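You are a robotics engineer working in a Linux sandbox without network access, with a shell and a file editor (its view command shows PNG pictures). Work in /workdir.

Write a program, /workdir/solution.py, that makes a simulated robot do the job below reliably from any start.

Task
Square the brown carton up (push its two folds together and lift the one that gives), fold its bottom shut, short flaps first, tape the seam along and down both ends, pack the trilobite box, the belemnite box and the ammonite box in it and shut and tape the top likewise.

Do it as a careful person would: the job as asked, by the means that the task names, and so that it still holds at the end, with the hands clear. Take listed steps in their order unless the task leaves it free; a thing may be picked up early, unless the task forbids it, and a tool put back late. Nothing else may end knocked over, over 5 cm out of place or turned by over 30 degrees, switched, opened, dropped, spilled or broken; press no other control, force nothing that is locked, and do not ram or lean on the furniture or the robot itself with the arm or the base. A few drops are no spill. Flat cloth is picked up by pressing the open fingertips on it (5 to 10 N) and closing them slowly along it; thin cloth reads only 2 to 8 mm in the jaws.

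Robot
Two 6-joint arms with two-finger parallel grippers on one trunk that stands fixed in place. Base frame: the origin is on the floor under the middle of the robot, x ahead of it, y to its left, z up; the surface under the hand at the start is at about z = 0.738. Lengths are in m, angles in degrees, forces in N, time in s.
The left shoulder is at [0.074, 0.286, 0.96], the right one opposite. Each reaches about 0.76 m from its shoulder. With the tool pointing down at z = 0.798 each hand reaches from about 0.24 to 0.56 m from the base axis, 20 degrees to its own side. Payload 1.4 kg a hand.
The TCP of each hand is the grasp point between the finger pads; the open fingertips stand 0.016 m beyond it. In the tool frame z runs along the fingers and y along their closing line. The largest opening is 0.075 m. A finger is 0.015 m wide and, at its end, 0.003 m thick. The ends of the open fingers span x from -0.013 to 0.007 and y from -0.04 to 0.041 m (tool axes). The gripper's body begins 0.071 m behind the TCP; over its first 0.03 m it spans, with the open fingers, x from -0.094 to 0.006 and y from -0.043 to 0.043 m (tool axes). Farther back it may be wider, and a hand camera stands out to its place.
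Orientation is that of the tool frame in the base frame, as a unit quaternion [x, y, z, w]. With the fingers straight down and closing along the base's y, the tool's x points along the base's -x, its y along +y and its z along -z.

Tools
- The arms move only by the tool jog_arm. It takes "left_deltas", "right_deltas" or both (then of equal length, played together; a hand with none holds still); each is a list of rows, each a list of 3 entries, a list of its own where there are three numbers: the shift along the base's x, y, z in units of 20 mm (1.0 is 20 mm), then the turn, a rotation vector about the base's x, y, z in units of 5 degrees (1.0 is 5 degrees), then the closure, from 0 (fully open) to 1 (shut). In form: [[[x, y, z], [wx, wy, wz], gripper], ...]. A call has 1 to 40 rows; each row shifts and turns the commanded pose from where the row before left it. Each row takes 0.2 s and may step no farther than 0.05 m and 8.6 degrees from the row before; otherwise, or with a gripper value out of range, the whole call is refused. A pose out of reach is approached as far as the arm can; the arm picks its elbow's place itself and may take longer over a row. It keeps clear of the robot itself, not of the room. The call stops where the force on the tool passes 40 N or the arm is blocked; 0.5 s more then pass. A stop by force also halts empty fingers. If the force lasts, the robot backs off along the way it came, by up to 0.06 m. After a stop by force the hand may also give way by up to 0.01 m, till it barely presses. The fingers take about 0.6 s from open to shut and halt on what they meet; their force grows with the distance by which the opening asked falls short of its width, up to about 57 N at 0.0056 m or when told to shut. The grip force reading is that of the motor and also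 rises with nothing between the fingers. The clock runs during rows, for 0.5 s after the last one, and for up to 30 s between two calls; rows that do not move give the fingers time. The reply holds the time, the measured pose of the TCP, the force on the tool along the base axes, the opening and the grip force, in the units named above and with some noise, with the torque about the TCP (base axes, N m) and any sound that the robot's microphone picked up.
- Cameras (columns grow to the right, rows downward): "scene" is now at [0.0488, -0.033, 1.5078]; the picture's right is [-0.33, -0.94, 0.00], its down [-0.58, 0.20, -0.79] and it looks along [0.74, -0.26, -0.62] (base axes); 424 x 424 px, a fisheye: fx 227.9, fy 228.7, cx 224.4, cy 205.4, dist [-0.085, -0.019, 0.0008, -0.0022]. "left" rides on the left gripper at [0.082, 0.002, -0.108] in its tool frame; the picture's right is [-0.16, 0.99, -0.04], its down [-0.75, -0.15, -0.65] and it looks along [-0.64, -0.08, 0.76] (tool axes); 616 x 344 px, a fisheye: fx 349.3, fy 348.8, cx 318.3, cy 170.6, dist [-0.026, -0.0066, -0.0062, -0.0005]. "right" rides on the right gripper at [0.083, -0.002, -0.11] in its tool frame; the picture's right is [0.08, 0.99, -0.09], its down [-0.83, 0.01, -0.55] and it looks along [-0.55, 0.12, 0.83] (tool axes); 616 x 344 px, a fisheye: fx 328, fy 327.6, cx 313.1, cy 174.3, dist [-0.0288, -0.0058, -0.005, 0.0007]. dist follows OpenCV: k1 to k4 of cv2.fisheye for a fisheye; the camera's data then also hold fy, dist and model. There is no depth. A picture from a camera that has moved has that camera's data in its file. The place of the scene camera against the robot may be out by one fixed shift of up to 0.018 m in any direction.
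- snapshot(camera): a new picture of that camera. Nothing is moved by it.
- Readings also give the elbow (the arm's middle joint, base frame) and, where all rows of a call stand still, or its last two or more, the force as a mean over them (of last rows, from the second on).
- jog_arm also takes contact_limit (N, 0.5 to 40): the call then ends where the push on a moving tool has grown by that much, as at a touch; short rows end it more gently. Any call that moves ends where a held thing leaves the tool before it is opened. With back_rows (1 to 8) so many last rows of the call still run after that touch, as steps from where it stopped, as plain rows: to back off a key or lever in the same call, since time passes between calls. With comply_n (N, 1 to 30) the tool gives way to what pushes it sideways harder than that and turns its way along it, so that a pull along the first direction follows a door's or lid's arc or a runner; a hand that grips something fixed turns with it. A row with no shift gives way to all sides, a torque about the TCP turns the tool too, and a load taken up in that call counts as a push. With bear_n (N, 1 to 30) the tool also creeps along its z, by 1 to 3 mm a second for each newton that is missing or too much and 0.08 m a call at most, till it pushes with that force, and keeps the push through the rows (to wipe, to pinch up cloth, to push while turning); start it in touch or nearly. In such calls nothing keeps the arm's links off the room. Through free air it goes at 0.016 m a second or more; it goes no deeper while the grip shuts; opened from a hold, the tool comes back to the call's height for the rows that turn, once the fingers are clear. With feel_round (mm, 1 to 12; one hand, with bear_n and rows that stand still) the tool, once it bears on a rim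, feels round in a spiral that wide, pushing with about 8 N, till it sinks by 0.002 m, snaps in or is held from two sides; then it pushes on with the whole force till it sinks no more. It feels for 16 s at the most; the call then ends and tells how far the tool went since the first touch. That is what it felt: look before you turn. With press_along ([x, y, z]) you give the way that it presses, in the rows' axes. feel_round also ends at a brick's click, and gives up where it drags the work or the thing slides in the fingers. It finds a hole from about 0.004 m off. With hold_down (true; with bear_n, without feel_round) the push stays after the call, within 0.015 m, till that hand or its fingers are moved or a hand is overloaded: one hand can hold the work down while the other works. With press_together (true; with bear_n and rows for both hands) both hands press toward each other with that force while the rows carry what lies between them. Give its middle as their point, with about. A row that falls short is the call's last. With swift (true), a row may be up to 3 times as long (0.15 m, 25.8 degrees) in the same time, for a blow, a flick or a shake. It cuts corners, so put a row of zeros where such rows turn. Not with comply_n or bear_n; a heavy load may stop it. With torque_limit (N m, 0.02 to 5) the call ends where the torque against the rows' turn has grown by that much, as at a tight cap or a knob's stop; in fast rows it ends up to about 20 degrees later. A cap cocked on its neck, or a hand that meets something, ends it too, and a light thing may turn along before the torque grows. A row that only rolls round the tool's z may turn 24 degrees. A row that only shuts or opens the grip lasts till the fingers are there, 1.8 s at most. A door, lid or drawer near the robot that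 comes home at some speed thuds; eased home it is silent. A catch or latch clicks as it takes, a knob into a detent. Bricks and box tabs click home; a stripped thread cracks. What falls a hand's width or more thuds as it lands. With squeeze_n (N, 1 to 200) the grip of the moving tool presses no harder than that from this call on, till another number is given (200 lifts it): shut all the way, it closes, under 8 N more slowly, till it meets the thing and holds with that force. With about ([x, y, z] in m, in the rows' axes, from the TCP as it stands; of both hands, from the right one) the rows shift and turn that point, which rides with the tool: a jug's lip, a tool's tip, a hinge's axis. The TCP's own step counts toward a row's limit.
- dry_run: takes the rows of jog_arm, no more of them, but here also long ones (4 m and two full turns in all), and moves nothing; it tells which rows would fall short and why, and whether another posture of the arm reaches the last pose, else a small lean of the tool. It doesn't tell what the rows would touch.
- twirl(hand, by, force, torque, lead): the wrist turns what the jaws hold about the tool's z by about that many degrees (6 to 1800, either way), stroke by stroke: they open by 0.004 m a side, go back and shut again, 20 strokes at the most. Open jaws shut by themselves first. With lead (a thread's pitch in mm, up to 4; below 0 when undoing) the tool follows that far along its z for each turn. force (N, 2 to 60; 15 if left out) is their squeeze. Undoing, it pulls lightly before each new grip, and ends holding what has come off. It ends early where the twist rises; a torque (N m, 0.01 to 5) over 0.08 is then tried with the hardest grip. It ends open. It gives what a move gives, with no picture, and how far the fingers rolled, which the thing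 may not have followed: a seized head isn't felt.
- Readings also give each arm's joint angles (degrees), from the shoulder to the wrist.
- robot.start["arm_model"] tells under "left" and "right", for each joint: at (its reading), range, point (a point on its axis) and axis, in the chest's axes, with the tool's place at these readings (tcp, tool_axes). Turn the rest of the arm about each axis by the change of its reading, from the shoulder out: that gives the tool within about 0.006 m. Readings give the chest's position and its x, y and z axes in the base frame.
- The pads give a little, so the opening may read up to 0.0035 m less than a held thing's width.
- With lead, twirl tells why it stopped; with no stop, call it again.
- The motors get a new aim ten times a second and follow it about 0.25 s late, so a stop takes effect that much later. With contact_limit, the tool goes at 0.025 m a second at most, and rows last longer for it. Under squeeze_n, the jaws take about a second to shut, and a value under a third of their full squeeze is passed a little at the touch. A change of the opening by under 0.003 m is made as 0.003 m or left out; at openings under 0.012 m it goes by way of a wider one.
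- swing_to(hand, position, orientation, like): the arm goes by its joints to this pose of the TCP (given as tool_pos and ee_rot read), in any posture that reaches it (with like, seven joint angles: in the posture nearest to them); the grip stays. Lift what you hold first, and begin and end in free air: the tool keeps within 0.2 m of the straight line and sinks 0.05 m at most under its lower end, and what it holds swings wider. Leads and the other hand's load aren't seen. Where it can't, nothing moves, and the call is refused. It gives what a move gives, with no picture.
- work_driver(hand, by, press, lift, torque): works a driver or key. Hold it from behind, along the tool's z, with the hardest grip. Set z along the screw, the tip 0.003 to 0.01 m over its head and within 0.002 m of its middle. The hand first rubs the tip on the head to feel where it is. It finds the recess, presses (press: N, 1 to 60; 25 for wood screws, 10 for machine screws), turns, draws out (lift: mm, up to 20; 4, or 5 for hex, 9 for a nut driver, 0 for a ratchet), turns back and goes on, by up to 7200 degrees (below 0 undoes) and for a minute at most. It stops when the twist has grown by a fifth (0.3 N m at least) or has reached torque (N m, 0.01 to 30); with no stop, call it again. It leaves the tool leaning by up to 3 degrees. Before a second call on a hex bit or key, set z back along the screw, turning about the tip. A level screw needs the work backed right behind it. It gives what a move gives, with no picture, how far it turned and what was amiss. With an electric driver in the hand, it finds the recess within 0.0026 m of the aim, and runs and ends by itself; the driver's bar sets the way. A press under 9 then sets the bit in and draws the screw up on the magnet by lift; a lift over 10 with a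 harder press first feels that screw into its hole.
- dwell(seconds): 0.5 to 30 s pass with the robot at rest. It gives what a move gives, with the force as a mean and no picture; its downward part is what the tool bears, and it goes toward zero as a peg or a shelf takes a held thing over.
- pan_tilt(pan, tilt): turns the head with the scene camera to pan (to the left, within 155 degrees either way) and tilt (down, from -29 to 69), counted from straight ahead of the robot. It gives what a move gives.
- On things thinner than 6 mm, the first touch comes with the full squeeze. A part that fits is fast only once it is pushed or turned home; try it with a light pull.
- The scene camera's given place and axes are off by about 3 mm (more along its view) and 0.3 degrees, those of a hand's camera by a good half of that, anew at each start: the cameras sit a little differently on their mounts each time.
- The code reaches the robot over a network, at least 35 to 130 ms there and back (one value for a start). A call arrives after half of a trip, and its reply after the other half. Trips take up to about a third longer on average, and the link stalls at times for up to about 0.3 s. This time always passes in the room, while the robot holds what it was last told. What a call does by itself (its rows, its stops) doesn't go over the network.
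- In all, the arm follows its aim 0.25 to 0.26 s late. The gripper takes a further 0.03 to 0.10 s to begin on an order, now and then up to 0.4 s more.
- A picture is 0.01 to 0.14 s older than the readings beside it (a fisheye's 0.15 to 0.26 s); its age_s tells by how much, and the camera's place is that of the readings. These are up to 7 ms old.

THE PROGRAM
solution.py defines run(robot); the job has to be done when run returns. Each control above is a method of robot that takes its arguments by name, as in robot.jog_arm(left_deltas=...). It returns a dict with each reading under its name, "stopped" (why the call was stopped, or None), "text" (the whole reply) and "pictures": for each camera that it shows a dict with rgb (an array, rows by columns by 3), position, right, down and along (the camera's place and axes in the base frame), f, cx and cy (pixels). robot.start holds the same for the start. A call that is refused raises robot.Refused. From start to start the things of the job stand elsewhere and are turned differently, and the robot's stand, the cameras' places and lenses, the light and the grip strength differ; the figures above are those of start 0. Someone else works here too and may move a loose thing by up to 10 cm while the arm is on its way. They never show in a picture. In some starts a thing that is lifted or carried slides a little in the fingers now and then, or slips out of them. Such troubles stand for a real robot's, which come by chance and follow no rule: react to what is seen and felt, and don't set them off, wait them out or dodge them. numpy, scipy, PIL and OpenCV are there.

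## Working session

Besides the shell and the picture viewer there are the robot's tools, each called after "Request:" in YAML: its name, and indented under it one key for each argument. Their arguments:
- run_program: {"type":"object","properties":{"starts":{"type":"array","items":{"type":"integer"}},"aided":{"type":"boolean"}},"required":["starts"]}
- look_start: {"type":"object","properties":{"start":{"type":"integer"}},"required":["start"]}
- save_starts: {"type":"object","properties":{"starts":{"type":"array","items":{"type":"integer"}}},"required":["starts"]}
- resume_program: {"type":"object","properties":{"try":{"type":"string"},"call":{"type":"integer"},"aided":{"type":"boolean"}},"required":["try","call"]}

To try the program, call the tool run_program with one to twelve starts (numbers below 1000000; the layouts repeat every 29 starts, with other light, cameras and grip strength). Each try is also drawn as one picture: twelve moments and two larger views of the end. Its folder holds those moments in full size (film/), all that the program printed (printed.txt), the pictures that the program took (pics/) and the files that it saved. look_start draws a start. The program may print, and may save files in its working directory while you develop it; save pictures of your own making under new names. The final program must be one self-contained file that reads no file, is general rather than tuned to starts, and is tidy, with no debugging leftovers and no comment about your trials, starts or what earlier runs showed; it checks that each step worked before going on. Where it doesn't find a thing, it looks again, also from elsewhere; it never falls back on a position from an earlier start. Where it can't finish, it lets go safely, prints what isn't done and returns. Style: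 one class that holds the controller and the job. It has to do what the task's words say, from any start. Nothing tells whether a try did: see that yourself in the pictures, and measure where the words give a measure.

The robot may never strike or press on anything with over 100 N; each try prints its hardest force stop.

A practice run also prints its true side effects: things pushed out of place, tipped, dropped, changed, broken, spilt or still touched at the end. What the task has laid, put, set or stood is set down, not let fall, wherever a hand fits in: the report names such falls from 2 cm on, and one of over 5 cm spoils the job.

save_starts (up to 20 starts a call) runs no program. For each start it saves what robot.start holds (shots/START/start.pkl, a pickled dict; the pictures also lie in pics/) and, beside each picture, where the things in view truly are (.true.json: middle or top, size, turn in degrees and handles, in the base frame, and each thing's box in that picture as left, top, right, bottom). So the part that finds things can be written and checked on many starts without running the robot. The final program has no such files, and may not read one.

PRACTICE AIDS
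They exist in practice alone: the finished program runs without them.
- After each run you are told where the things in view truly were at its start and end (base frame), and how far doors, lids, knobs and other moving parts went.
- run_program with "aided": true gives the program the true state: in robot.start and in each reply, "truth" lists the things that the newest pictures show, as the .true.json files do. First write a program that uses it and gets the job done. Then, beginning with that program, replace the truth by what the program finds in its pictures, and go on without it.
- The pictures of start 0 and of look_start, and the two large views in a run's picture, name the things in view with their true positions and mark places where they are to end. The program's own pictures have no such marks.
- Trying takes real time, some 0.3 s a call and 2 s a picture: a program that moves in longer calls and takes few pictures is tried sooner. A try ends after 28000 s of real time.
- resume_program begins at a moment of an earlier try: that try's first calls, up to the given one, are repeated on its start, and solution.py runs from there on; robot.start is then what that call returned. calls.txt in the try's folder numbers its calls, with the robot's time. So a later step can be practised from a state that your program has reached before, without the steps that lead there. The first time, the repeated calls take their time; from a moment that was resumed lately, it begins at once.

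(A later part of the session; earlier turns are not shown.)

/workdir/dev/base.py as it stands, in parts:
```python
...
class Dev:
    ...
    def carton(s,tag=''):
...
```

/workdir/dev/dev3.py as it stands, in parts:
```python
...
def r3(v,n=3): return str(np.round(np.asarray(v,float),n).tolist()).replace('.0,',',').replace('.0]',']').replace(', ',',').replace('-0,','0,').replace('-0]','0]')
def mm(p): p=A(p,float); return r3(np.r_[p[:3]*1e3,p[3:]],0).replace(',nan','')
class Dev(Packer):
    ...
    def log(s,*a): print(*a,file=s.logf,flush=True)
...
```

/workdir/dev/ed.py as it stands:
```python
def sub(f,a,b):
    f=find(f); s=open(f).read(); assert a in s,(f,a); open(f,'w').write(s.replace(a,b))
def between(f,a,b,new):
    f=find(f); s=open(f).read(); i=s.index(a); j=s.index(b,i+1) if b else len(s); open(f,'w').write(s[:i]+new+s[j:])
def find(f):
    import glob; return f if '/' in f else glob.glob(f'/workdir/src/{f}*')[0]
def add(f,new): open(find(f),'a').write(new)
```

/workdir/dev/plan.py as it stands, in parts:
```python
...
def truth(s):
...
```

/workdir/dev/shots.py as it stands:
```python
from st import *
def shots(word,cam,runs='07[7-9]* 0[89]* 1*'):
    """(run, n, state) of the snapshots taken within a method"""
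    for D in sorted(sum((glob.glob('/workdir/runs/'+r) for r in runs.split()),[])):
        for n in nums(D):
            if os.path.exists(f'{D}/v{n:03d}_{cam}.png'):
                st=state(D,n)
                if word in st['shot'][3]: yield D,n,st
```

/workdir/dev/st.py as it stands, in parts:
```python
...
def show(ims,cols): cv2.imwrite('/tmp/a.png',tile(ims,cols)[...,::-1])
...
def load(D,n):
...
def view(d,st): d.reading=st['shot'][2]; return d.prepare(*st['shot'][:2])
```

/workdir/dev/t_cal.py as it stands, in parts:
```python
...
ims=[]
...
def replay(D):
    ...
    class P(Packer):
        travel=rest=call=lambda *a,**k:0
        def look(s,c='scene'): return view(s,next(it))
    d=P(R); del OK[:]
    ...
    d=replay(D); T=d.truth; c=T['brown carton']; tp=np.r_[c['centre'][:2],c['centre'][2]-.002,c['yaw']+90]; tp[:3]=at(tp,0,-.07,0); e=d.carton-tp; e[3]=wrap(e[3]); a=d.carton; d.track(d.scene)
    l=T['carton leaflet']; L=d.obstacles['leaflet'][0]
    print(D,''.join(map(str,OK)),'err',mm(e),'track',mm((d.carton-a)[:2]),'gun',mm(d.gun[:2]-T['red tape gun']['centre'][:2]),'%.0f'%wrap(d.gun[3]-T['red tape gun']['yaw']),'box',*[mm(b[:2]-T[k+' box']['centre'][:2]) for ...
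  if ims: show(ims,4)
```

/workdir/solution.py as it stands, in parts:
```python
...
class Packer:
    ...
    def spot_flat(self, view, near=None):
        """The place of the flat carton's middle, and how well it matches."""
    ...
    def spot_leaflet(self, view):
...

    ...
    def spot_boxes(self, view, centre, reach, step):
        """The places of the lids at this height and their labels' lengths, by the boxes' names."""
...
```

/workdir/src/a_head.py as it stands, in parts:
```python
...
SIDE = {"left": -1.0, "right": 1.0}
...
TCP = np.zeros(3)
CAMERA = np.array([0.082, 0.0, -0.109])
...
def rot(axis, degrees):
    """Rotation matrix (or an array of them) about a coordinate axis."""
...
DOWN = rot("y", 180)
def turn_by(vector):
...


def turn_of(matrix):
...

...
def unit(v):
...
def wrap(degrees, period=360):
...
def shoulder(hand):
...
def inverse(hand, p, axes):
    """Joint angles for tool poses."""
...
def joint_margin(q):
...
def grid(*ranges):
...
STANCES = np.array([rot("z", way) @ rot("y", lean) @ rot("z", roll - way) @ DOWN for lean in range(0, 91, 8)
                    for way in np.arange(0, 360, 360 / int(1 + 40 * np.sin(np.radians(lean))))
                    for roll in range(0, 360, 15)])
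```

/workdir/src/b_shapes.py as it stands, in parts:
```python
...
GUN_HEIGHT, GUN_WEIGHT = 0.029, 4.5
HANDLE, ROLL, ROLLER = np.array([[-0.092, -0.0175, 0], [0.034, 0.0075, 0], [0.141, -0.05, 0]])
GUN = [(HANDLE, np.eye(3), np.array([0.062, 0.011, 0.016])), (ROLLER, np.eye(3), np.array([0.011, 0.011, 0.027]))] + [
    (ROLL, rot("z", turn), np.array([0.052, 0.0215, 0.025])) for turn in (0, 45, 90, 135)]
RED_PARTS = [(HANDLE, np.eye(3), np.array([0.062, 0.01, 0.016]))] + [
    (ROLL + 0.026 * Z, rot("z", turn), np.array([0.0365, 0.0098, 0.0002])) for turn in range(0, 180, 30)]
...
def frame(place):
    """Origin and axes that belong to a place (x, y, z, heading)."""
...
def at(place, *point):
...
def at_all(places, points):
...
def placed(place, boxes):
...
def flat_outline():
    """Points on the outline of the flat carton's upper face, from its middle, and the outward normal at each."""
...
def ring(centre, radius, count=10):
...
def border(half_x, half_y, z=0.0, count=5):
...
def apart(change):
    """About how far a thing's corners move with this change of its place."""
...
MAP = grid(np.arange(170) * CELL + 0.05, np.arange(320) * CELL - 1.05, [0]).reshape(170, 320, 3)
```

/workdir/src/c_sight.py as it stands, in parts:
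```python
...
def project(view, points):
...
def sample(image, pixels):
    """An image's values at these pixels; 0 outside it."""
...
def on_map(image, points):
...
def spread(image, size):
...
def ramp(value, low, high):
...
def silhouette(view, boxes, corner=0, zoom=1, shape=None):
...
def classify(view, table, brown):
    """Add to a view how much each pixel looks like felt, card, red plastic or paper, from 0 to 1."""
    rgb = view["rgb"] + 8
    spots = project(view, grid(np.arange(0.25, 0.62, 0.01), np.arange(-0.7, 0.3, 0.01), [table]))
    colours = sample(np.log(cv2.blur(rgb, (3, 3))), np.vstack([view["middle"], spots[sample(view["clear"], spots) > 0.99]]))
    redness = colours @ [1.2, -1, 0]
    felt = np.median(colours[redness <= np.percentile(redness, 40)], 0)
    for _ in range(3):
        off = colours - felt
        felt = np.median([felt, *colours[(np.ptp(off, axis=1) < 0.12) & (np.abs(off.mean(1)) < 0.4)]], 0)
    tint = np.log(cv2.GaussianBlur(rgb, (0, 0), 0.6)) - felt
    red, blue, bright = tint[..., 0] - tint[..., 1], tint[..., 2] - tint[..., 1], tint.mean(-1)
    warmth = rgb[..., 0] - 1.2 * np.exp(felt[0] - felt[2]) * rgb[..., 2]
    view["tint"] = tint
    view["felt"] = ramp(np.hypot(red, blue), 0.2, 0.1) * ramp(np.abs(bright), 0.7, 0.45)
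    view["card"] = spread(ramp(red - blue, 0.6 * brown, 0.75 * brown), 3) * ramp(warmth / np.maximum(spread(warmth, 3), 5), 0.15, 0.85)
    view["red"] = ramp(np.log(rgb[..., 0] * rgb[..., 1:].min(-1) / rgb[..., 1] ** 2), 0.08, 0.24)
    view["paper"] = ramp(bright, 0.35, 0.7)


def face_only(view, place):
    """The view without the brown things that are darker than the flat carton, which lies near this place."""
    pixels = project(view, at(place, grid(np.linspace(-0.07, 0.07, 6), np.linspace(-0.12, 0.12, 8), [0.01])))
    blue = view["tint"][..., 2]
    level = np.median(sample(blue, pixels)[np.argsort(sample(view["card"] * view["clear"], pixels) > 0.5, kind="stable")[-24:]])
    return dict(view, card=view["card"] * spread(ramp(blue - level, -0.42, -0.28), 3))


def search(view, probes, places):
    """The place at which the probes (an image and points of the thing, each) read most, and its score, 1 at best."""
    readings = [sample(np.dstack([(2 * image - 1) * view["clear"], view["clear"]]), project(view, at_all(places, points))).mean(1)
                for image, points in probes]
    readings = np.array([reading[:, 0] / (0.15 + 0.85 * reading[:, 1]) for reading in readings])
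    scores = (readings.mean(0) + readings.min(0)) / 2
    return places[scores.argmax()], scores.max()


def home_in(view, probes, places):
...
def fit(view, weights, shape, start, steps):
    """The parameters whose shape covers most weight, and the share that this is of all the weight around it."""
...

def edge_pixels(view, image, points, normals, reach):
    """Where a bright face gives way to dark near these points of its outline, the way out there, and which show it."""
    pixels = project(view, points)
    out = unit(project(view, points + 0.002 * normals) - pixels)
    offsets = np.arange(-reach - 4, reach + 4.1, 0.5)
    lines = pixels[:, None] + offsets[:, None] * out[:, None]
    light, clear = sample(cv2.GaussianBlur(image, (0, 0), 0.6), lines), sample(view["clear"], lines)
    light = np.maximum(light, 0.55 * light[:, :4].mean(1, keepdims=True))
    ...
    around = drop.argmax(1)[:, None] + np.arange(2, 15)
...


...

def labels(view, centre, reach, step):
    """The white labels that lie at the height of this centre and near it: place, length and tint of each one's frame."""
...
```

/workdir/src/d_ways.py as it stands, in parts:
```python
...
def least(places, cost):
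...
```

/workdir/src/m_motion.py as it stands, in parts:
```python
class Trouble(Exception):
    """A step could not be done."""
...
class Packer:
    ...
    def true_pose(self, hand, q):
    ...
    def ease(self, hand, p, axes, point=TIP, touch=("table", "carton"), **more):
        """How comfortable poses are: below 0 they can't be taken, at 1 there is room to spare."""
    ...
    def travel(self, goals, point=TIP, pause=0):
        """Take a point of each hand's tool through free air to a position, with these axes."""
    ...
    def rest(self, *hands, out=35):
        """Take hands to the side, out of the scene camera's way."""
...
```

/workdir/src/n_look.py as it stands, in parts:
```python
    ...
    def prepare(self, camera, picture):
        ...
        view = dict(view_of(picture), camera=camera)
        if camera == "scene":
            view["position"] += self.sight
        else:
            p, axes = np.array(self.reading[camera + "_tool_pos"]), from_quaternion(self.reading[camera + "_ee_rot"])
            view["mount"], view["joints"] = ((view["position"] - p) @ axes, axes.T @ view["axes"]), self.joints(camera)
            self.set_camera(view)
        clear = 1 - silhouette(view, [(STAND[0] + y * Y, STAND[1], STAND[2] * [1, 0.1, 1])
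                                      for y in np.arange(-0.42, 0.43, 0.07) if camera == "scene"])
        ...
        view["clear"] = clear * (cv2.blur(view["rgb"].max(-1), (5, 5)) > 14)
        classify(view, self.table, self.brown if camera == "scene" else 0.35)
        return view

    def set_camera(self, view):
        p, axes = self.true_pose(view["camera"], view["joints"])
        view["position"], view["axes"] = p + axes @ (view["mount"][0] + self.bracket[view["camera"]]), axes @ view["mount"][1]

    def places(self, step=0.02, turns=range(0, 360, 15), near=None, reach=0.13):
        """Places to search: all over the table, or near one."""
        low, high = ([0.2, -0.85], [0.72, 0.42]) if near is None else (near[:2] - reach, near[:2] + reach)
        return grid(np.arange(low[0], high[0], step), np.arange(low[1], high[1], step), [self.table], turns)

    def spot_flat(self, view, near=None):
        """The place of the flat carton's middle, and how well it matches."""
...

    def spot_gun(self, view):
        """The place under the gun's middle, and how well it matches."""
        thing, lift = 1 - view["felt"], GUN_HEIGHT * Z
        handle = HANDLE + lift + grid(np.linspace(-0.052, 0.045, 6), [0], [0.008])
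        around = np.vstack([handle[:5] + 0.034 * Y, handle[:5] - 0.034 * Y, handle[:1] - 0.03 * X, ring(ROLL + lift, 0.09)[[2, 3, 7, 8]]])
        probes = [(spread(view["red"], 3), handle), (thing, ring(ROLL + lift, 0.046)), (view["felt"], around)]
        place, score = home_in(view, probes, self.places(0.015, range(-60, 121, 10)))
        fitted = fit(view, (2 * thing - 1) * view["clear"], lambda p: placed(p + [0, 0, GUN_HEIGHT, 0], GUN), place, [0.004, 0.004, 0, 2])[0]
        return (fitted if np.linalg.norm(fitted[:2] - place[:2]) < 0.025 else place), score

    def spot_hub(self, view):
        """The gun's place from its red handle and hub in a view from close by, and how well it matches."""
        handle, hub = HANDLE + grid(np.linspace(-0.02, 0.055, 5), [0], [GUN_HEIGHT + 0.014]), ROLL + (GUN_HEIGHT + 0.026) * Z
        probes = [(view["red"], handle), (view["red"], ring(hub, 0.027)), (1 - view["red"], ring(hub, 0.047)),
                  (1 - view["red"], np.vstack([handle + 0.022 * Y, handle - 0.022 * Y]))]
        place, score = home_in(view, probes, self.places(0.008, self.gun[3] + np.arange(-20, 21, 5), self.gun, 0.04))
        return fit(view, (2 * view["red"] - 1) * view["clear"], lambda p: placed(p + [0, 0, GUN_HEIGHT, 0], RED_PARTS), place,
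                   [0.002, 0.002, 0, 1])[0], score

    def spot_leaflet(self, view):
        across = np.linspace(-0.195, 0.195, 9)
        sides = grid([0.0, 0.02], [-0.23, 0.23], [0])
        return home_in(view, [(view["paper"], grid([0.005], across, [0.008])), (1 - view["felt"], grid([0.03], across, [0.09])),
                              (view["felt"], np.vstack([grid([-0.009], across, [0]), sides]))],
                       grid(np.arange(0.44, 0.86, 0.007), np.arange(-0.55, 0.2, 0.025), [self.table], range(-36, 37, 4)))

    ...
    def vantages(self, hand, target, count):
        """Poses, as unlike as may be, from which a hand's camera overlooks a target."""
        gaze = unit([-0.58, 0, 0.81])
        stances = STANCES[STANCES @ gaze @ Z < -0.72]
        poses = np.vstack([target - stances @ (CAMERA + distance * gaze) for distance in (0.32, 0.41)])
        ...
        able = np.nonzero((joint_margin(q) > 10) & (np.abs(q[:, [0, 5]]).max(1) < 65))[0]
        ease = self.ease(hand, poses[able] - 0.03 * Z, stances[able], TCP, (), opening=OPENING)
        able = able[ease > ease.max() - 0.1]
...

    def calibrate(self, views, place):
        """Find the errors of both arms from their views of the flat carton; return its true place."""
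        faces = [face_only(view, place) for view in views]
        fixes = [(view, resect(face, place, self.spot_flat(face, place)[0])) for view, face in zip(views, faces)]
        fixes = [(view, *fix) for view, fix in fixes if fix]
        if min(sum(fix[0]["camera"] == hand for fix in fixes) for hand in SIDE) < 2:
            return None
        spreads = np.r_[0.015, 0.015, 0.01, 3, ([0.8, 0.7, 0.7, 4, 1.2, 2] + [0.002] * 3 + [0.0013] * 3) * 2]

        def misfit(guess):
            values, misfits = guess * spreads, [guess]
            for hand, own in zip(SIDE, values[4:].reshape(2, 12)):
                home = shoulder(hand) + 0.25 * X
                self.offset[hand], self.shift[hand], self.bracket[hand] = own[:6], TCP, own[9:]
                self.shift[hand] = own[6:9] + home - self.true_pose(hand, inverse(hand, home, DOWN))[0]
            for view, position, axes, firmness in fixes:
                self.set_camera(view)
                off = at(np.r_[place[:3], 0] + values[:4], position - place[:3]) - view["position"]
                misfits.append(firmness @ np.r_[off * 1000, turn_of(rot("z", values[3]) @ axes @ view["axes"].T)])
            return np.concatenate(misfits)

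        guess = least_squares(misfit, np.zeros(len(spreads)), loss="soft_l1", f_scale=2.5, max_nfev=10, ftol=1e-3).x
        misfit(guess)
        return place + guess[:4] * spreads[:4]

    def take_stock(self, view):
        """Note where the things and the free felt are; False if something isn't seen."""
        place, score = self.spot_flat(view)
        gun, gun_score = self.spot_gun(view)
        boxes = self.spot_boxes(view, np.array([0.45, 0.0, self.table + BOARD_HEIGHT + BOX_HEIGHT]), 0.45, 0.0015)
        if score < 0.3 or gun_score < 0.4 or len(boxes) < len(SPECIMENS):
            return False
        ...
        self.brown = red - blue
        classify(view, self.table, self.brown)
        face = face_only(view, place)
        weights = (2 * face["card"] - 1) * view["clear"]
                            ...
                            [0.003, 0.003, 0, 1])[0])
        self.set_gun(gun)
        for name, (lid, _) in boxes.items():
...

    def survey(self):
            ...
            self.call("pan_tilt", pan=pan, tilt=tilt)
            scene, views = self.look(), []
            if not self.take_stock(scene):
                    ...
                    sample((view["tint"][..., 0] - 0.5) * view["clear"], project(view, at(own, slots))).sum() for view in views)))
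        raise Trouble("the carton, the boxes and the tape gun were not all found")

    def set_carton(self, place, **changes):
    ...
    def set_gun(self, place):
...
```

View /tmp/a.png

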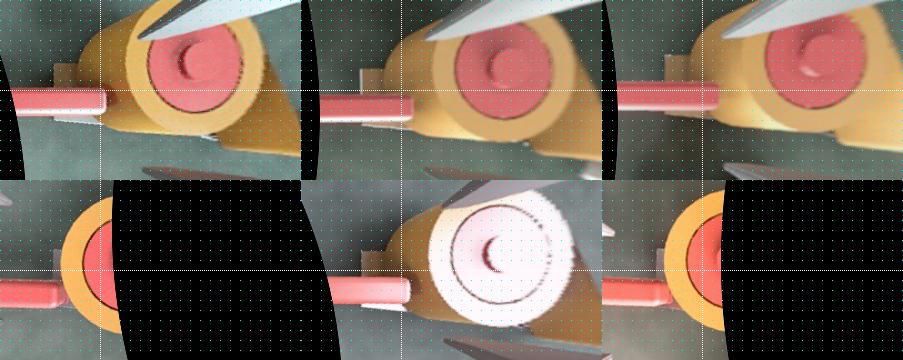

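```bash
cd /workdir && cat > /tmp/e.py <<'E'
from ed import *
sub('c_','''    view["tint"] = tint
    view["felt"] = ramp(np.hypot(red, blue), 0.2, 0.1) * ramp(np.abs(bright), 0.7, 0.45)
''','''    view["tint"] = off = tint
    for _ in range(4):
        view["felt"] = ramp(np.linalg.norm(np.diff(off), axis=-1), 0.2, 0.1) * ramp(np.abs(off.mean(-1)), 0.7, 0.45)
        weight = (view["felt"] * view["clear"])[..., None] * np.ones(3, np.float32)
        off = tint - cv2.blur(tint * weight, (31, 31)) / (cv2.blur(weight, (31, 31)) + 0.1)
''')
sub('c_','''    """The view without the brown things that are darker than the flat carton, which lies near this place."""''',
'''    """The view in which brown things are doubtful if they are darker than the flat carton, which lies near this place."""''')
sub('c_','card=view["card"] * spread(ramp(blue - level, -0.42, -0.28), 3))','card=view["card"] * (1 + spread(ramp(blue - level, -0.42, -0.28), 3)) / 2)')
between('n_','    def spot_gun','    def spot_leaflet','''    def spot_gun(self, view):
        """The place under the gun's middle, and how well it matches."""
        thing, lift = np.max([view["card"], view["red"], view["glare"], (1 - view["felt"]) / 2], 0), GUN_HEIGHT * Z
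        handle = HANDLE + lift + grid(np.linspace(-0.052, 0.045, 6), [0], [0.008])
        around = np.vstack([handle[:5] + 0.034 * Y, handle[:5] - 0.034 * Y, handle[:1] - 0.03 * X, ring(ROLL + lift, 0.09)[[2, 3, 7, 8]]])
        probes = [(spread(view["red"], 3), handle), (thing, ring(ROLL + lift, 0.046)), (1 - thing, around)]
        place, score = home_in(view, probes, self.places(0.015, range(-60, 121, 10)))
        fitted = fit(view, (2 * thing - 1) * view["clear"], lambda p: placed(p + [0, 0, GUN_HEIGHT, 0], GUN), place, [0.004, 0.004, 0, 2])[0]
        return (fitted if np.linalg.norm(fitted[:2] - place[:2]) < 0.025 else place), score

    def spot_hub(self, view):
        """The gun's place from its red handle and hub in a view from close by, and how well it matches."""
        handle, hub = HANDLE + grid(np.linspace(-0.02, 0.055, 5), [0], [GUN_HEIGHT + 0.014]), ROLL + (GUN_HEIGHT + 0.026) * Z
        red = np.maximum(view["red"], view["glare"])
        probes = [(red, handle), (red, ring(hub, 0.027)), (1 - view["red"], ring(hub, 0.047)),
                  (1 - red, np.vstack([handle[:4] + 0.022 * Y, handle[:4] - 0.022 * Y, ring(hub, 0.066)]))]
        place, score = home_in(view, probes, self.places(0.008, self.gun[3] + np.arange(-20, 21, 5), self.gun, 0.04))
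        return fit(view, (red + view["red"] / 2 - 0.75) * view["clear"], lambda p: placed(p + [0, 0, GUN_HEIGHT, 0], RED_PARTS), place,
                   [0.002, 0.002, 0, 1])[0], score

''')
sub('c_','''    view["paper"] = ramp(bright, 0.35, 0.7)''','''    view["paper"], view["glare"] = ramp(bright, 0.35, 0.7), ramp(rgb.min(-1), 195, 225)''')
sub('c_','looks like felt, card, red plastic or paper','looks like felt, card, red plastic, paper or glare')
sub('n_','''        return home_in(view, [(view["paper"], grid''','''        paper = view["paper"] * (1 - spread(silhouette(view, self.obstacles["carton"] + self.obstacles["gun"]), 3))
        return home_in(view, [(paper, grid''')
sub('n_','''                              (view["felt"], np.vstack([grid([-0.009], across, [0]), sides]))],''','''                              (view["felt"] + view["paper"] - paper, np.vstack([grid([-0.009], across, [0]), sides]))],''')
between('n_','''        stances = STANCES[STANCES @ gaze''','        ease = self.ease(hand, poses[able]','''        for steep, near in ((0.72, 0.32), (0.64, 0.35), (0.56, 0.38), (0.48, 0.44), (0.4, 0.55)):
            stances = np.vstack([STANCES[STANCES @ gaze @ Z < -steep]] * 2)
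            poses = target - stances @ CAMERA - stances @ gaze * np.repeat([near, near + 0.09], len(stances) // 2)[:, None]
            q = inverse(hand, poses, stances)
            able = np.nonzero((joint_margin(q) > 10) & (np.abs(q[:, [0, 5]]).max(1) < 65))[0]
            if len(able) > 40:
                break
''')
E
dev/py /tmp/e.py; dev/re; cat > dev/t_hub.py <<'E'
from shots import *
E=[];G=[]
for cam,f,L in(('right','spot_hub',E),('scene','spot_gun',G)):
  for D,n,st in shots('find_gun',cam):
    d=load(D,n); v=view(d,st); t=st['truth']['red tape gun']; g=np.r_[t['centre'][:2],d.table,t['yaw']]; p,s=getattr(d,f)(v)
    e=np.r_[((at(p,-.05,-.0175,0)-at(g,-.05,-.0175,0))@rot('z',g[3]))[:2]*1e3,wrap(p[3]-g[3]),s]; L.append(e)
    if s<.65 or np.abs(e[:3]).max()>7: print(D[-4:],n,cam,r3(e,1),r3(apart(g-d.gun)))
for L in(E,G): print(len(L),r3(np.median(L,0),2),r3(np.std(L,0),2))
E
dev/py dev/t_hub.py; dev/py dev/t_cal.py 2032 2037 2039 2044 2050 2035 2046 2048; cat dev/t_stock.py | head -30
```

```text
2032 36 right [6.5,9,-0.3,1] 0.002
2037 25 right [8.8,-2.5,0.7,1] 0.004
2044 25 right [6.8,5.7,9,0.6] 0.005
2044 36 right [-4.1,8.4,-0.5,0.9] 0.011
2050 35 right [-7.4,6.2,-0.9,0.9] 0.002
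2035 36 right [8.1,4.8,-0.5,1] 0.003
2044 25 right [9.1,0.5,3.9,0.6] 0.006
2046 43 right [-16.3,-2.9,-2.4,0.3] 0.056
2046 47 right [-12.5,-1.4,0.1,0.2] 0.058
2046 51 right [-14.3,-2.3,-1.1,0.7] 0.056
2046 55 right [-13.5,-1.8,-0.4,0.4] 0.058
2039 117 scene [11.5,-2.2,1.3,1] 0.01
2039 121 scene [11.7,-3.3,1.6,1] 0.011
2039 125 scene [11.7,-3.2,1.4,1] 0.01
2039 129 scene [11.5,-2.2,1.3,1] 0.011
2039 133 scene [11.7,-3.3,1.6,1] 0.011
54 [-3.44,-1.47,-0.39,0.9] [5.02,3.63,1.85,0.16]
10 [5.1,-4.22,0.75,0.96] [7.16,1.24,0.7,0.03]
2032 11111111 err [1,0,-1,0] track [0,0] gun [4,-4] 1 box [7,3] [6,4] [5,5] board [-5,10] leaf [7,-6] 0
2037 11111111 err [1,-2,-1,-1] track [1,0] gun [0,3] 1 box [4,0] [3,0] [2,0] board [-9,-3] leaf [5,4] -0
2039 11111111 err [3,-1,-1,0] track [-1,-1] gun [6,-4] 1 box [8,0] [8,1] [6,2] board [2,0] leaf [11,-1] -1
2044 10111111 err [0,-1,-1,0] track [0,0] gun [-2,-3] 1 box [0,2] [2,6] [0,4] board [-3,13] leaf [2,-10] -1
2050 11111111 err [-1,-1,2,0] track [0,0] gun [3,2] 1 box [6,5] [4,4] [3,3] board [3,1] leaf [4,-2] -0
2035 11111111 err [0,-2,-1,0] track [0,-3] gun [3,-7] 1 box [4,0] [2,0] [0,0] board [6,-1] leaf [10,-8] 0
from st import *
import time
ims=[]
for s in map(int,sys.argv[1:]):
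    D=f'/workdir/runs/049_start{s}'; N=nums(D); sts=[state(D,n) for n in N]; T={}
    for x in sts: T.update(x['truth'])
    class R: start=sts[0]['shot'][2]
    class W(Packer):
        def rest(s,*a,**k): pass
        def call(s,*a,**k): pass
        def travel(s,*a,**k): pass
        def vantages(s,h,t,c): return [0]*sum(x['shot'][0]==h for x in q)
        def look(s,c='scene'):
            i=[k for k,x in enumerate(q) if x['shot'][0]==c][0]; return view(s,q.pop(i))
        def track(s):
            s.reading=sts[-1]['shot'][2]; v=s.prepare(*sts[-1]['shot'][:2]); p,ql=s.match(v,s.shape,s.carton); print('  track',round(apart(p,s.carton)*1e3,1),round(ql,2)); return 0
    q=[x for x in sts if 'shot' in x]
    d=W(R); t=time.process_time()
    try: d.survey()
    except (Trouble,IndexError) as e: print(s,'FAIL',e)
    if d.carton is None: 
        v=view(d,sts[0]); print(d.spot_flat(v),d.spot_gun(v),d.spot_boxes(v, np.array([0.45, 0.0, d.table + .044]), 0.45, 0.0015).keys()); continue
    c=T['brown carton']; tc=np.r_[c['centre'],c['yaw']+90]; tc=np.r_[at(tc,0,-.07,-.002),tc[3]]
    e=lambda p,k,dy=0,per=360: r3(np.r_[(p[:2]-T[k]['centre'][:2])*1e3,wrap(p[3]-T[k]['yaw']-dy,per)],0)
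    print(s,'%.1fs'%(time.process_time()-t),'carton',mm(d.carton-tc),'gun',e(d.gun,'red tape gun'),*[k[:3]+e(d.boxes[k],k+' box',0,180) for k in d.boxes],'board',e(np.r_[d.obstacles['board'][0][0],heading(d.obstacles['board'][0][1][:,0])],'loan board',0,180),'brown %.2f'%d.brown)
    v=view(d,sts[0]); im=cv2.resize(v['rgb'],None,fx=2,fy=2).astype(np.uint8)
    for k,b in d.obstacles.items():
        if k in('stand','table'): continue
        m=silhouette(v,b,0,2,im.shape[:2]); cv2.drawContours(im,cv2.findContours(m,1,1)[0],-1,(255,255,0),1)
    for cnt in cv2.findContours((d.felt>0).astype(np.uint8),1,1)[0]:Traceback (most recent call last):
  File "/workdir/dev/t_cal.py", line 26, in <module>
    d=replay(D); T=d.truth; c=T['brown carton']; tp=np.r_[c['centre'][:2],c['centre'][2]-.002,c['yaw']+90]; tp[:3]=at(tp,0,-.07,0); e=d.carton-tp; e[3]=wrap(e[3]); a=d.carton; d.track(d.scene)
  File "/workdir/dev/t_cal.py", line 21, in replay
    try: d.survey()
         ~~~~~~~~^^
  File "/workdir/solution.py", line 945, in survey
    place = self.calibrate(views, self.carton) if self.track() < 0.008 else None
                                                  ~~~~~~~~~~^^
  File "/workdir/solution.py", line 984, in track
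    place, form, quality = self.match(view or self.look(), before, self.form)
                           ~~~~~~~~~~^^^^^^^^^^^^^^^^^^^^^^^^^^^^^^^^^^^^^^^^
  File "/workdir/solution.py", line 971, in match
    weights = np.minimum(2 * view["card"] - 1, 1 - self.backdrop) * view["clear"] * (1 - spread(silhouette(view, others), 5))
              ~~~~~~~~~~^^^^^^^^^^^^^^^^^^^^^^^^^^^^^^^^^^^^^^^^^
ValueError: operands could not be broadcast together with shapes (344,616) (424,424) 
```

```bash
cd /workdir && python3 - <<'E'
s=open('dev/t_cal.py').read()
s=s.replace("def look(s,c='scene'): return view(s,next(it))","""def look(s,c='scene'):
            x=next(it)
            while x['shot'][0]!=c: x=next(it)
            return view(s,x)
        def take_stock(s,v):
            r=Packer.take_stock(s,v)
            if not r: print('NOSTOCK',round(s.spot_flat(v)[1],2),round(s.spot_gun(v)[1],2),len(s.spot_boxes(v,np.array([.45,0,s.table+.044]),.45,.0015)),end=' ')
            return r""")
open('dev/t_cal.py','w').write(s)
E
dev/py dev/t_cal.py 2046 2048; for w in '(2 * red - 1)' '(2 * view["red"] + view["glare"] * (1 - view["red"]) * 1.3 - 1)'; do sed "s/(red + view\[\"red\"\] \/ 2 - 0.75)/$w/" solution.py > /tmp/s.py; cp solution.py /tmp/keep.py; cp /tmp/s.py solution.py; dev/py dev/t_hub.py | grep -E "^54|2046|2035"; cp /tmp/keep.py solution.py; done
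```

```text
AGAIN 2046 01110001 err [2,-7,7,1] track [1,1] gun [0,-9] 0 box [4,-6] [3,-6] [3,-5] board [10,-2] leaf [6,-11] -3
2048 001010001001010000100110110000 err [1,2,1,1] track [0,-1] gun [-11,5] 3 box [2,6] [1,5] [0,4] board [5,-35] leaf [-260,200] 16
2035 36 right [8.1,4.7,-0.5,1] 0.003
2046 43 right [-15.9,-3.3,-2.7,0.3] 0.056
2046 47 right [-14.9,-1.9,-0.5,0.2] 0.058
2046 51 right [-16.5,-2.3,-1,0.7] 0.056
2046 55 right [-14.3,-4.6,-2.9,0.4] 0.058
54 [-3.44,-1.96,-0.55,0.9] [5.35,3.76,1.93,0.16]
2035 36 right [7.9,5,-0.3,1] 0.003
2046 43 right [-16,-0.9,-0.3,0.3] 0.056
2046 47 right [-12.5,-1.4,0.1,0.2] 0.058
2046 51 right [-16.5,-1.9,-0.7,0.7] 0.056
2046 55 right [-13.5,-1.8,-0.4,0.4] 0.058
54 [-3.44,-1.43,-0.35,0.9] [5.15,3.61,1.83,0.16]
```

View /tmp/a.png

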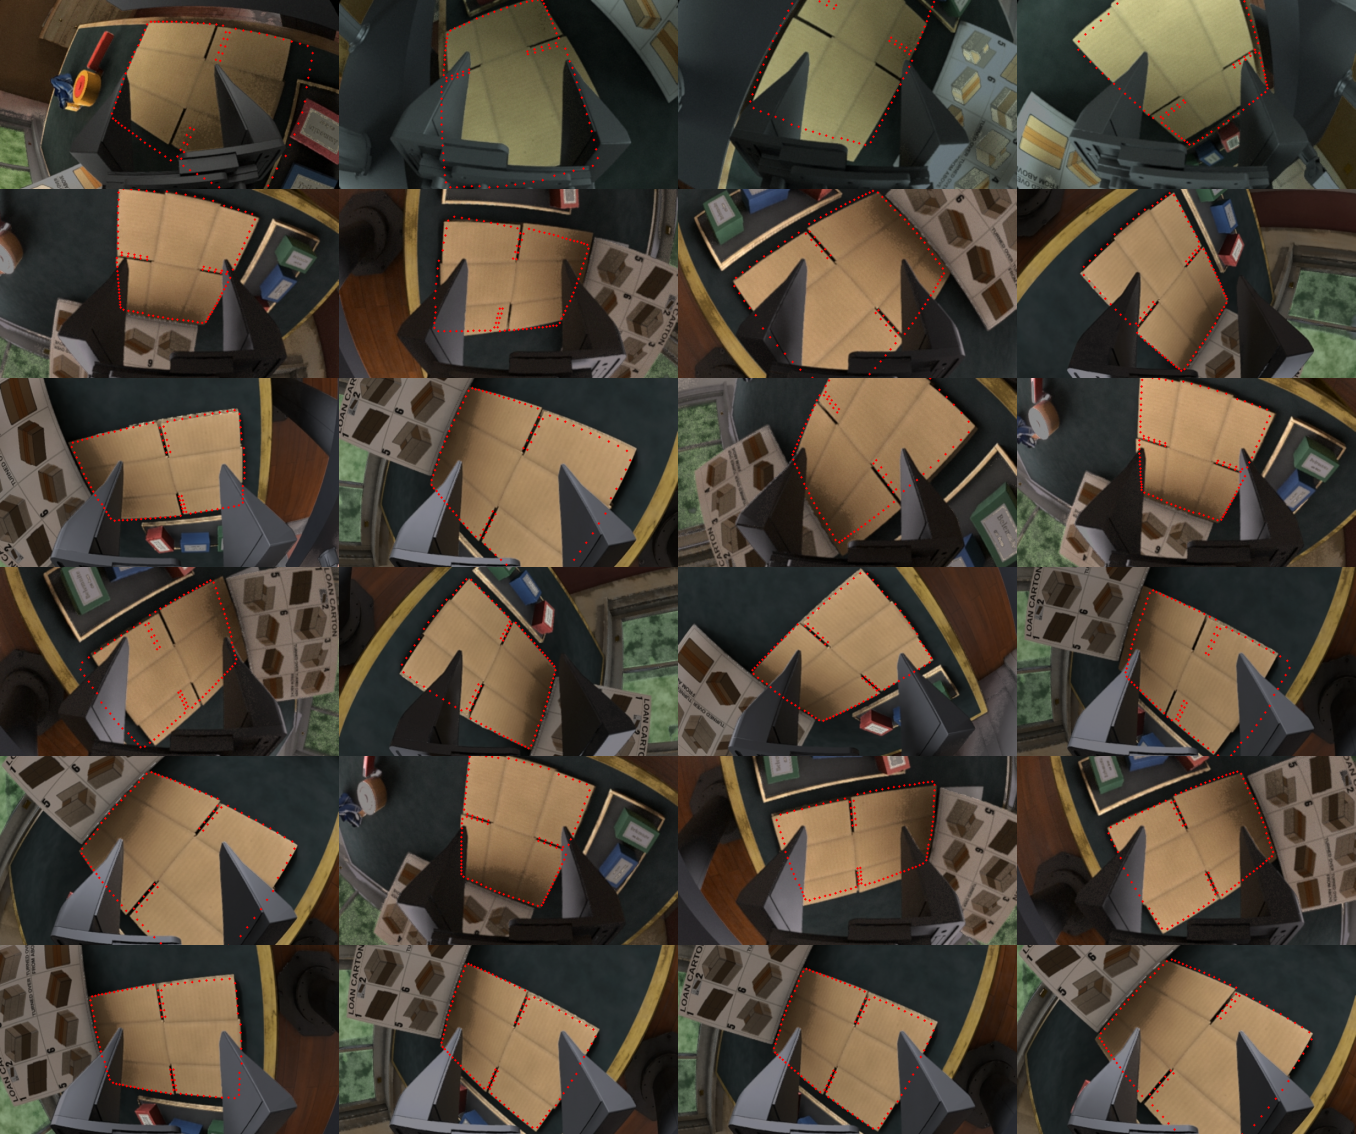

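```bash
cd /workdir && cp -r src /tmp/src_bak && cat > /tmp/e.py <<'E'
from ed import *
between('c_','def face_only','def search','')
between('c_','def edge_pixels','def labels','''def trace(view, near, reach):
    """The place, near this one, where the flat carton's outline best follows steps from bright to dark."""
    points, normals = flat_outline()
    light = np.dstack([np.log(cv2.blur(view["rgb"][..., 0] + 8, (3, 3))), view["clear"]])
    for step in (0.008, 0.0035):
        span, reach = np.arange(-reach, reach + 0.001, step), 0.0105
        places = near + grid(span, span, [0], np.arange(-2, 3) * step * 300)
        inner, outer = (sample(light, project(view, at_all(places, points + side * normals))) for side in (-step, step))
        near = least(places, (inner[..., 1] * outer[..., 1] * (0.3 - ramp(inner[..., 0] - outer[..., 0], 0.1, 0.6))).sum(1))
    return near


def edge_pixels(view, points, normals, reach):
    """Where a bright face gives way to dark near these points of its outline, the way out there, and which show it."""
    pixels = project(view, points)
    out = unit(project(view, points + 0.002 * normals) - pixels)
    offsets = np.arange(-reach - 4, reach + 4.1, 0.5)
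    lines = pixels[:, None] + offsets[:, None] * out[:, None]
    light, clear = sample(cv2.GaussianBlur(view["rgb"][..., 0], (0, 0), 0.6), lines), sample(view["clear"], lines)
    light = np.maximum(light, 0.55 * light[:, :4].mean(1, keepdims=True))
    drop = (light[:, 4:-12] - light[:, 12:-4]) * clear[:, 14:-2] * np.linspace(1, 0.5, len(offsets) - 16)
    around = drop.argmax(1)[:, None] + np.arange(2, 15)
    profile = np.take_along_axis(light, around, 1)
    slope = np.maximum(-np.diff(profile), 0) ** 2 + 1e-6
    found = pixels + out * ((offsets[around[:, 1:]] - 0.25) * slope).sum(1, keepdims=True) / slope.sum(1, keepdims=True)
    return found, out, (np.take_along_axis(clear, around, 1).min(1) > 0.99) & (profile[:, -1] < 0.7 * profile[:, 0])


def resect(view, place, shown):
    """The camera's pose from the flat carton that lies at a place and seems to lie at another, and how firmly that fixes it."""
    points, normals = flat_outline()
    points, normals, turn = at(place, points), normals @ frame(place)[1].T, rot("z", place[3] - shown[3])
    position, axes = place[:3] + turn @ (view["position"] - shown[:3]), turn @ view["axes"]

    def moved(by):
        return dict(view, position=position + by[:3] / 1000, axes=turn_by(by[3:6]) @ axes)

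    def misfit(by):
        off = ((project(moved(by), points[seen]) - pixels[seen]) * out[seen]).sum(1) + by[6]
        return np.r_[by / [30, 30, 30, 5, 5, 5, 0.5], off / (1 + (4 * off / reach) ** 2) ** 0.4]

    change = np.zeros(7)
    for reach in (3, 2) if view["camera"] == "scene" else (14, 10, 6, 3, 2):
        pixels, out, seen = edge_pixels(moved(change), points, normals, reach)
        result = least_squares(misfit, change, max_nfev=15)
        change = result.x
    if (np.abs(result.fun[7:]) < 0.5).sum() < max(35, 0.85 * seen.sum()):
        return None
    doubt = np.linalg.inv(result.jac.T @ result.jac)[:6, :6] + np.diag([1.2] * 3 + [0.25] * 3) ** 2
    return moved(change)["position"], moved(change)["axes"], np.linalg.inv(np.linalg.cholesky(doubt))


''')
between('n_','    def spot_flat','    def spot_gun','''    def spot_flat(self, view):
        """The place of the flat carton's middle, and how well it matches."""
        felt = sample(view["felt"] * view["clear"], project(view, MAP + self.table * Z)) > 0.5
        felt = cv2.medianBlur(felt.astype(np.uint8), 13)
        places = self.places(0.02, range(-60, 120, 8))
        places = places[on_map(cv2.fillConvexPoly(felt, cv2.convexHull(cv2.findNonZero(felt)), 1), places) > 0.5]
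        place, score = home_in(view, [(view["card"], grid(np.linspace(-0.1, 0.1, 4), np.linspace(-0.155, 0.155, 5), [0.01])),
                                      (view["card"], border(0.104, 0.158, 0.01)), (view["felt"], border(0.134, 0.188))], places)
        return trace(view, place, 0.024), score

''')
between('n_','    def calibrate','    def take_stock','''    def calibrate(self, views, place):
        """Find the errors of both arms and of the scene camera from their views of the flat carton; False if too few show it."""
        spreads = np.r_[0.02, 0.02, 0.01, 3, [0.008] * 3, ([0.8, 0.7, 0.7, 4, 1.2, 2] + [0.002] * 3 + [0.0013] * 3) * 2]

        def misfit(guess):
            values, misfits = guess * spreads, [guess]
            self.carton, self.sight = place + values[:4], values[4:7]
            for hand, own in zip(SIDE, values[7:].reshape(2, 12)):
                home = shoulder(hand) + 0.25 * X
                self.offset[hand], self.shift[hand], self.bracket[hand] = own[:6], TCP, own[9:]
                self.shift[hand] = own[6:9] + home - self.true_pose(hand, inverse(hand, home, DOWN))[0]
            for view, position, axes, firmness in fixes:
                self.set_camera(view)
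                off = at(self.carton - [0, 0, 0, place[3]], position - place[:3]) - view["position"]
                misfits.append(firmness @ np.r_[off * 1000, turn_of(rot("z", values[3]) @ axes @ view["axes"].T)])
            return np.concatenate(misfits)

        guess = np.zeros(len(spreads))
        for reach in (0.064, 0.024):
            fixes = [(view, resect(self.set_camera(view), place, trace(view, place + (guess * spreads)[:4], reach))) for view in views]
            fixes = [(view, *fix) for view, fix in fixes if fix]
            guess = least_squares(misfit, guess, loss="soft_l1", f_scale=2.5, max_nfev=8, ftol=1e-3).x
        fair = np.abs(misfit(guess)[len(guess):]).reshape(-1, 6).max(1) < 6
        cameras = [fix[0]["camera"] for fix, fits in zip(fixes, fair) if fits]
        self.table = self.carton[2]
        return "scene" in cameras and min(map(cameras.count, SIDE)) > 2

''')
between('n_','''        face = face_only(view, place)''','        self.set_gun(gun)','''        self.set_carton(place)
''')
between('n_','''            scene, views = self.look(), []''','''        raise Trouble("the carton, the boxes''','''            views = [self.look()]
            if not self.take_stock(views[0]):
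                continue
            place = self.carton
            for hand in SIDE:
                for pose in self.vantages(hand, place[:3], 4 + more):
                    self.travel({hand: pose}, TCP, pause=3)
                    views.append(self.look(hand))
                self.rest(hand)
            if any(self.calibrate(views, place - [0, 0, 0, turn]) for turn in (0, 180)):
                place = self.carton
                if self.take_stock(views[0]):
                    return self.set_carton(place)
''')
sub('n_','''        if camera == "scene":
            view["position"] += self.sight
        else:
            p, axes''','''        if camera == "scene":
            view["mount"] = view["position"]
        else:
            p, axes''')
sub('n_','''            self.set_camera(view)
        clear =''','''        self.set_camera(view)
        clear =''')
between('n_','    def set_camera','    def places','''    def set_camera(self, view):
        if view["camera"] == "scene":
            view["position"] = view["mount"] + self.sight
        else:
            p, axes = self.true_pose(view["camera"], view["joints"])
            view["position"], view["axes"] = p + axes @ (view["mount"][0] + self.bracket[view["camera"]]), axes @ view["mount"][1]
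        return view

''')
sub('n_','classify(view, self.table, self.brown if camera == "scene" else 0.35)','classify(view, self.table, self.brown)')
sub('n_','if score < 0.3 or gun_score','if score < 0 or gun_score')
s=open('/workdir/dev/t_cal.py').read().replace("if ims: show(ims,4)","if ims: show(ims[:9],3)").replace("print(D,''.join","print(D,'%.2f'%d.spot_flat(d.scene)[1],''.join").replace("*[mm(b[:2]-T[k+' box']['centre'][:2]) for k,b in d.boxes.items()]","mm(np.mean([b[:2]-T[k+' box']['centre'][:2] for k,b in d.boxes.items()],0))")
open('/workdir/dev/t_cal.py','w').write(s)
E
dev/py /tmp/e.py; dev/re; time dev/py dev/t_cal.py 2032 2037 2039 2044 2050 2035 2046 2048
```

```text
2032 0.94 111111011111111111 err [1,0,-2,0] track [-2,0] gun [2,-1] 1 box [3,3] board [-7,9] leaf [3,-7] 0
2037 0.99 111110111111111111 err [2,-1,0,0] track [4,-1] gun [3,3] 1 box [7,1] board [-4,-2] leaf [11,-2] -1
2039 0.63 111111111111111111 err [3,-1,-1,0] track [0,-2] gun [4,-3] 1 box [7,0] board [1,0] leaf [9,-1] 0
2044 1.00 111111111111111111 err [0,1,0,0] track [0,1] gun [1,0] 1 box [1,6] board [-2,14] leaf [1,-5] -1
2050 0.77 111111111111111111 err [0,-1,2,0] track [-2,1] gun [2,5] 1 box [2,4] board [1,1] leaf [1,0] -0
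2035 0.99 111111111111111111 err [0,-2,-1,1] track [-3,-2] gun [0,-4] -0 box [-1,-2] board [5,-3] leaf [7,-7] -0
2046 0.93 111111011111111111 err [-2,-1,1,0] track [4,1] gun [1,-7] -0 box [2,0] board [6,2] leaf [5,-12] -0
2048 0.69 1111101101111101101100000001100000001111111110111111111101 err [-1,0,0,1] track [-3,5] gun [-1,1] 1 box [-6,4] board [-1,5] leaf [-248,215] 23
real	0m30.934s
user	0m30.285s
sys	0m1.040s
```

```bash
cd /workdir && cp solution.py /tmp/keep.py && sed -i 's/^        cameras = \[fix/        print([f[0]["camera"][0]+"%.0f"%r for f,r in zip(fixes,np.abs(misfit(guess)[len(guess):]).reshape(-1, 6).max(1))],r3(self.offset["left"],1),r3(self.offset["right"],1),mm(self.sight))\n&/' solution.py && dev/py dev/t_cal.py 2037 2046 2048 | tr -d "'" | cut -c1-200; cp /tmp/keep.py solution.py; cat > /tmp/t.py <<'E'
from t_cal import *
d=replay('2048'); v=d.scene; print(d.spot_leaflet(v),d.truth['carton leaflet'])
show([v['rgb'][70:260,60:330],255*np.dstack([v['paper'],v['felt'],v['card']])[70:260,60:330]],2)
E
dev/py /tmp/t.py
```

```text
[s1, l3, l1, l1, l1, r2, r1, r1, r2] [0,0,-0.1,1.9,1,-0.1] [0.3,-0.5,0.3,-3.6,1.5,1.6] [-11,-1,-4]
2037 0.99 111110111111111111 err [2,-1,0,0] track [4,-1] gun [3,3] 1 box [7,1] board [-4,-2] leaf [11,-2] -1
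[s1, l1, l1, l0, l1, r1, r1, r1, r2] [-0.7,-0.3,0.1,0,-2.2,0] [-0.5,-0.1,0,-1.1,-0.5,-3.1] [-3,5,-3]
2046 0.93 111111011111111111 err [-2,-1,1,0] track [4,1] gun [1,-7] -0 box [2,0] board [6,2] leaf [5,-12] -0
[s1, l1, l0, l1, l1, r0, r0] [0.1,-0.4,-0.2,2.1,0.9,-1.3] [-0.2,-0.5,-0.3,0,-0.4,0.1] [4,-6,0]
[s2, l2] [0.2,-0.3,0.1,2.2,-1.5,-1.9] [0,0,0,0,0,0] [-2,-8,-3]
[s1, l1, l1, l1, l1, l1, r2, r1, r1, r2] [-0.1,-0.6,-0.2,2,0.5,-1.7] [-0.1,-0.7,0.2,-0.4,-0.2,0.1] [4,-6,0]
2048 0.69 1111101101111101101100000001100000001111111110111111111101 err [-1,0,0,1] track [-3,5] gun [-1,1] 1 box [-6,4] board [-1,5] leaf [-248,215] 23
(array([ 0.459     ,  0.078     ,  0.74925371, 22.4       ]), np.float32(-0.23363245)) {'name': 'carton leaflet', 'centre': [0.799, -0.1, 0.882], 'size': [0.42, 0.193, 0.265], 'yaw': -91.0, 'tilt': 0, 'foot_top_z': [0.75, 1.015], 'n': 98}
```

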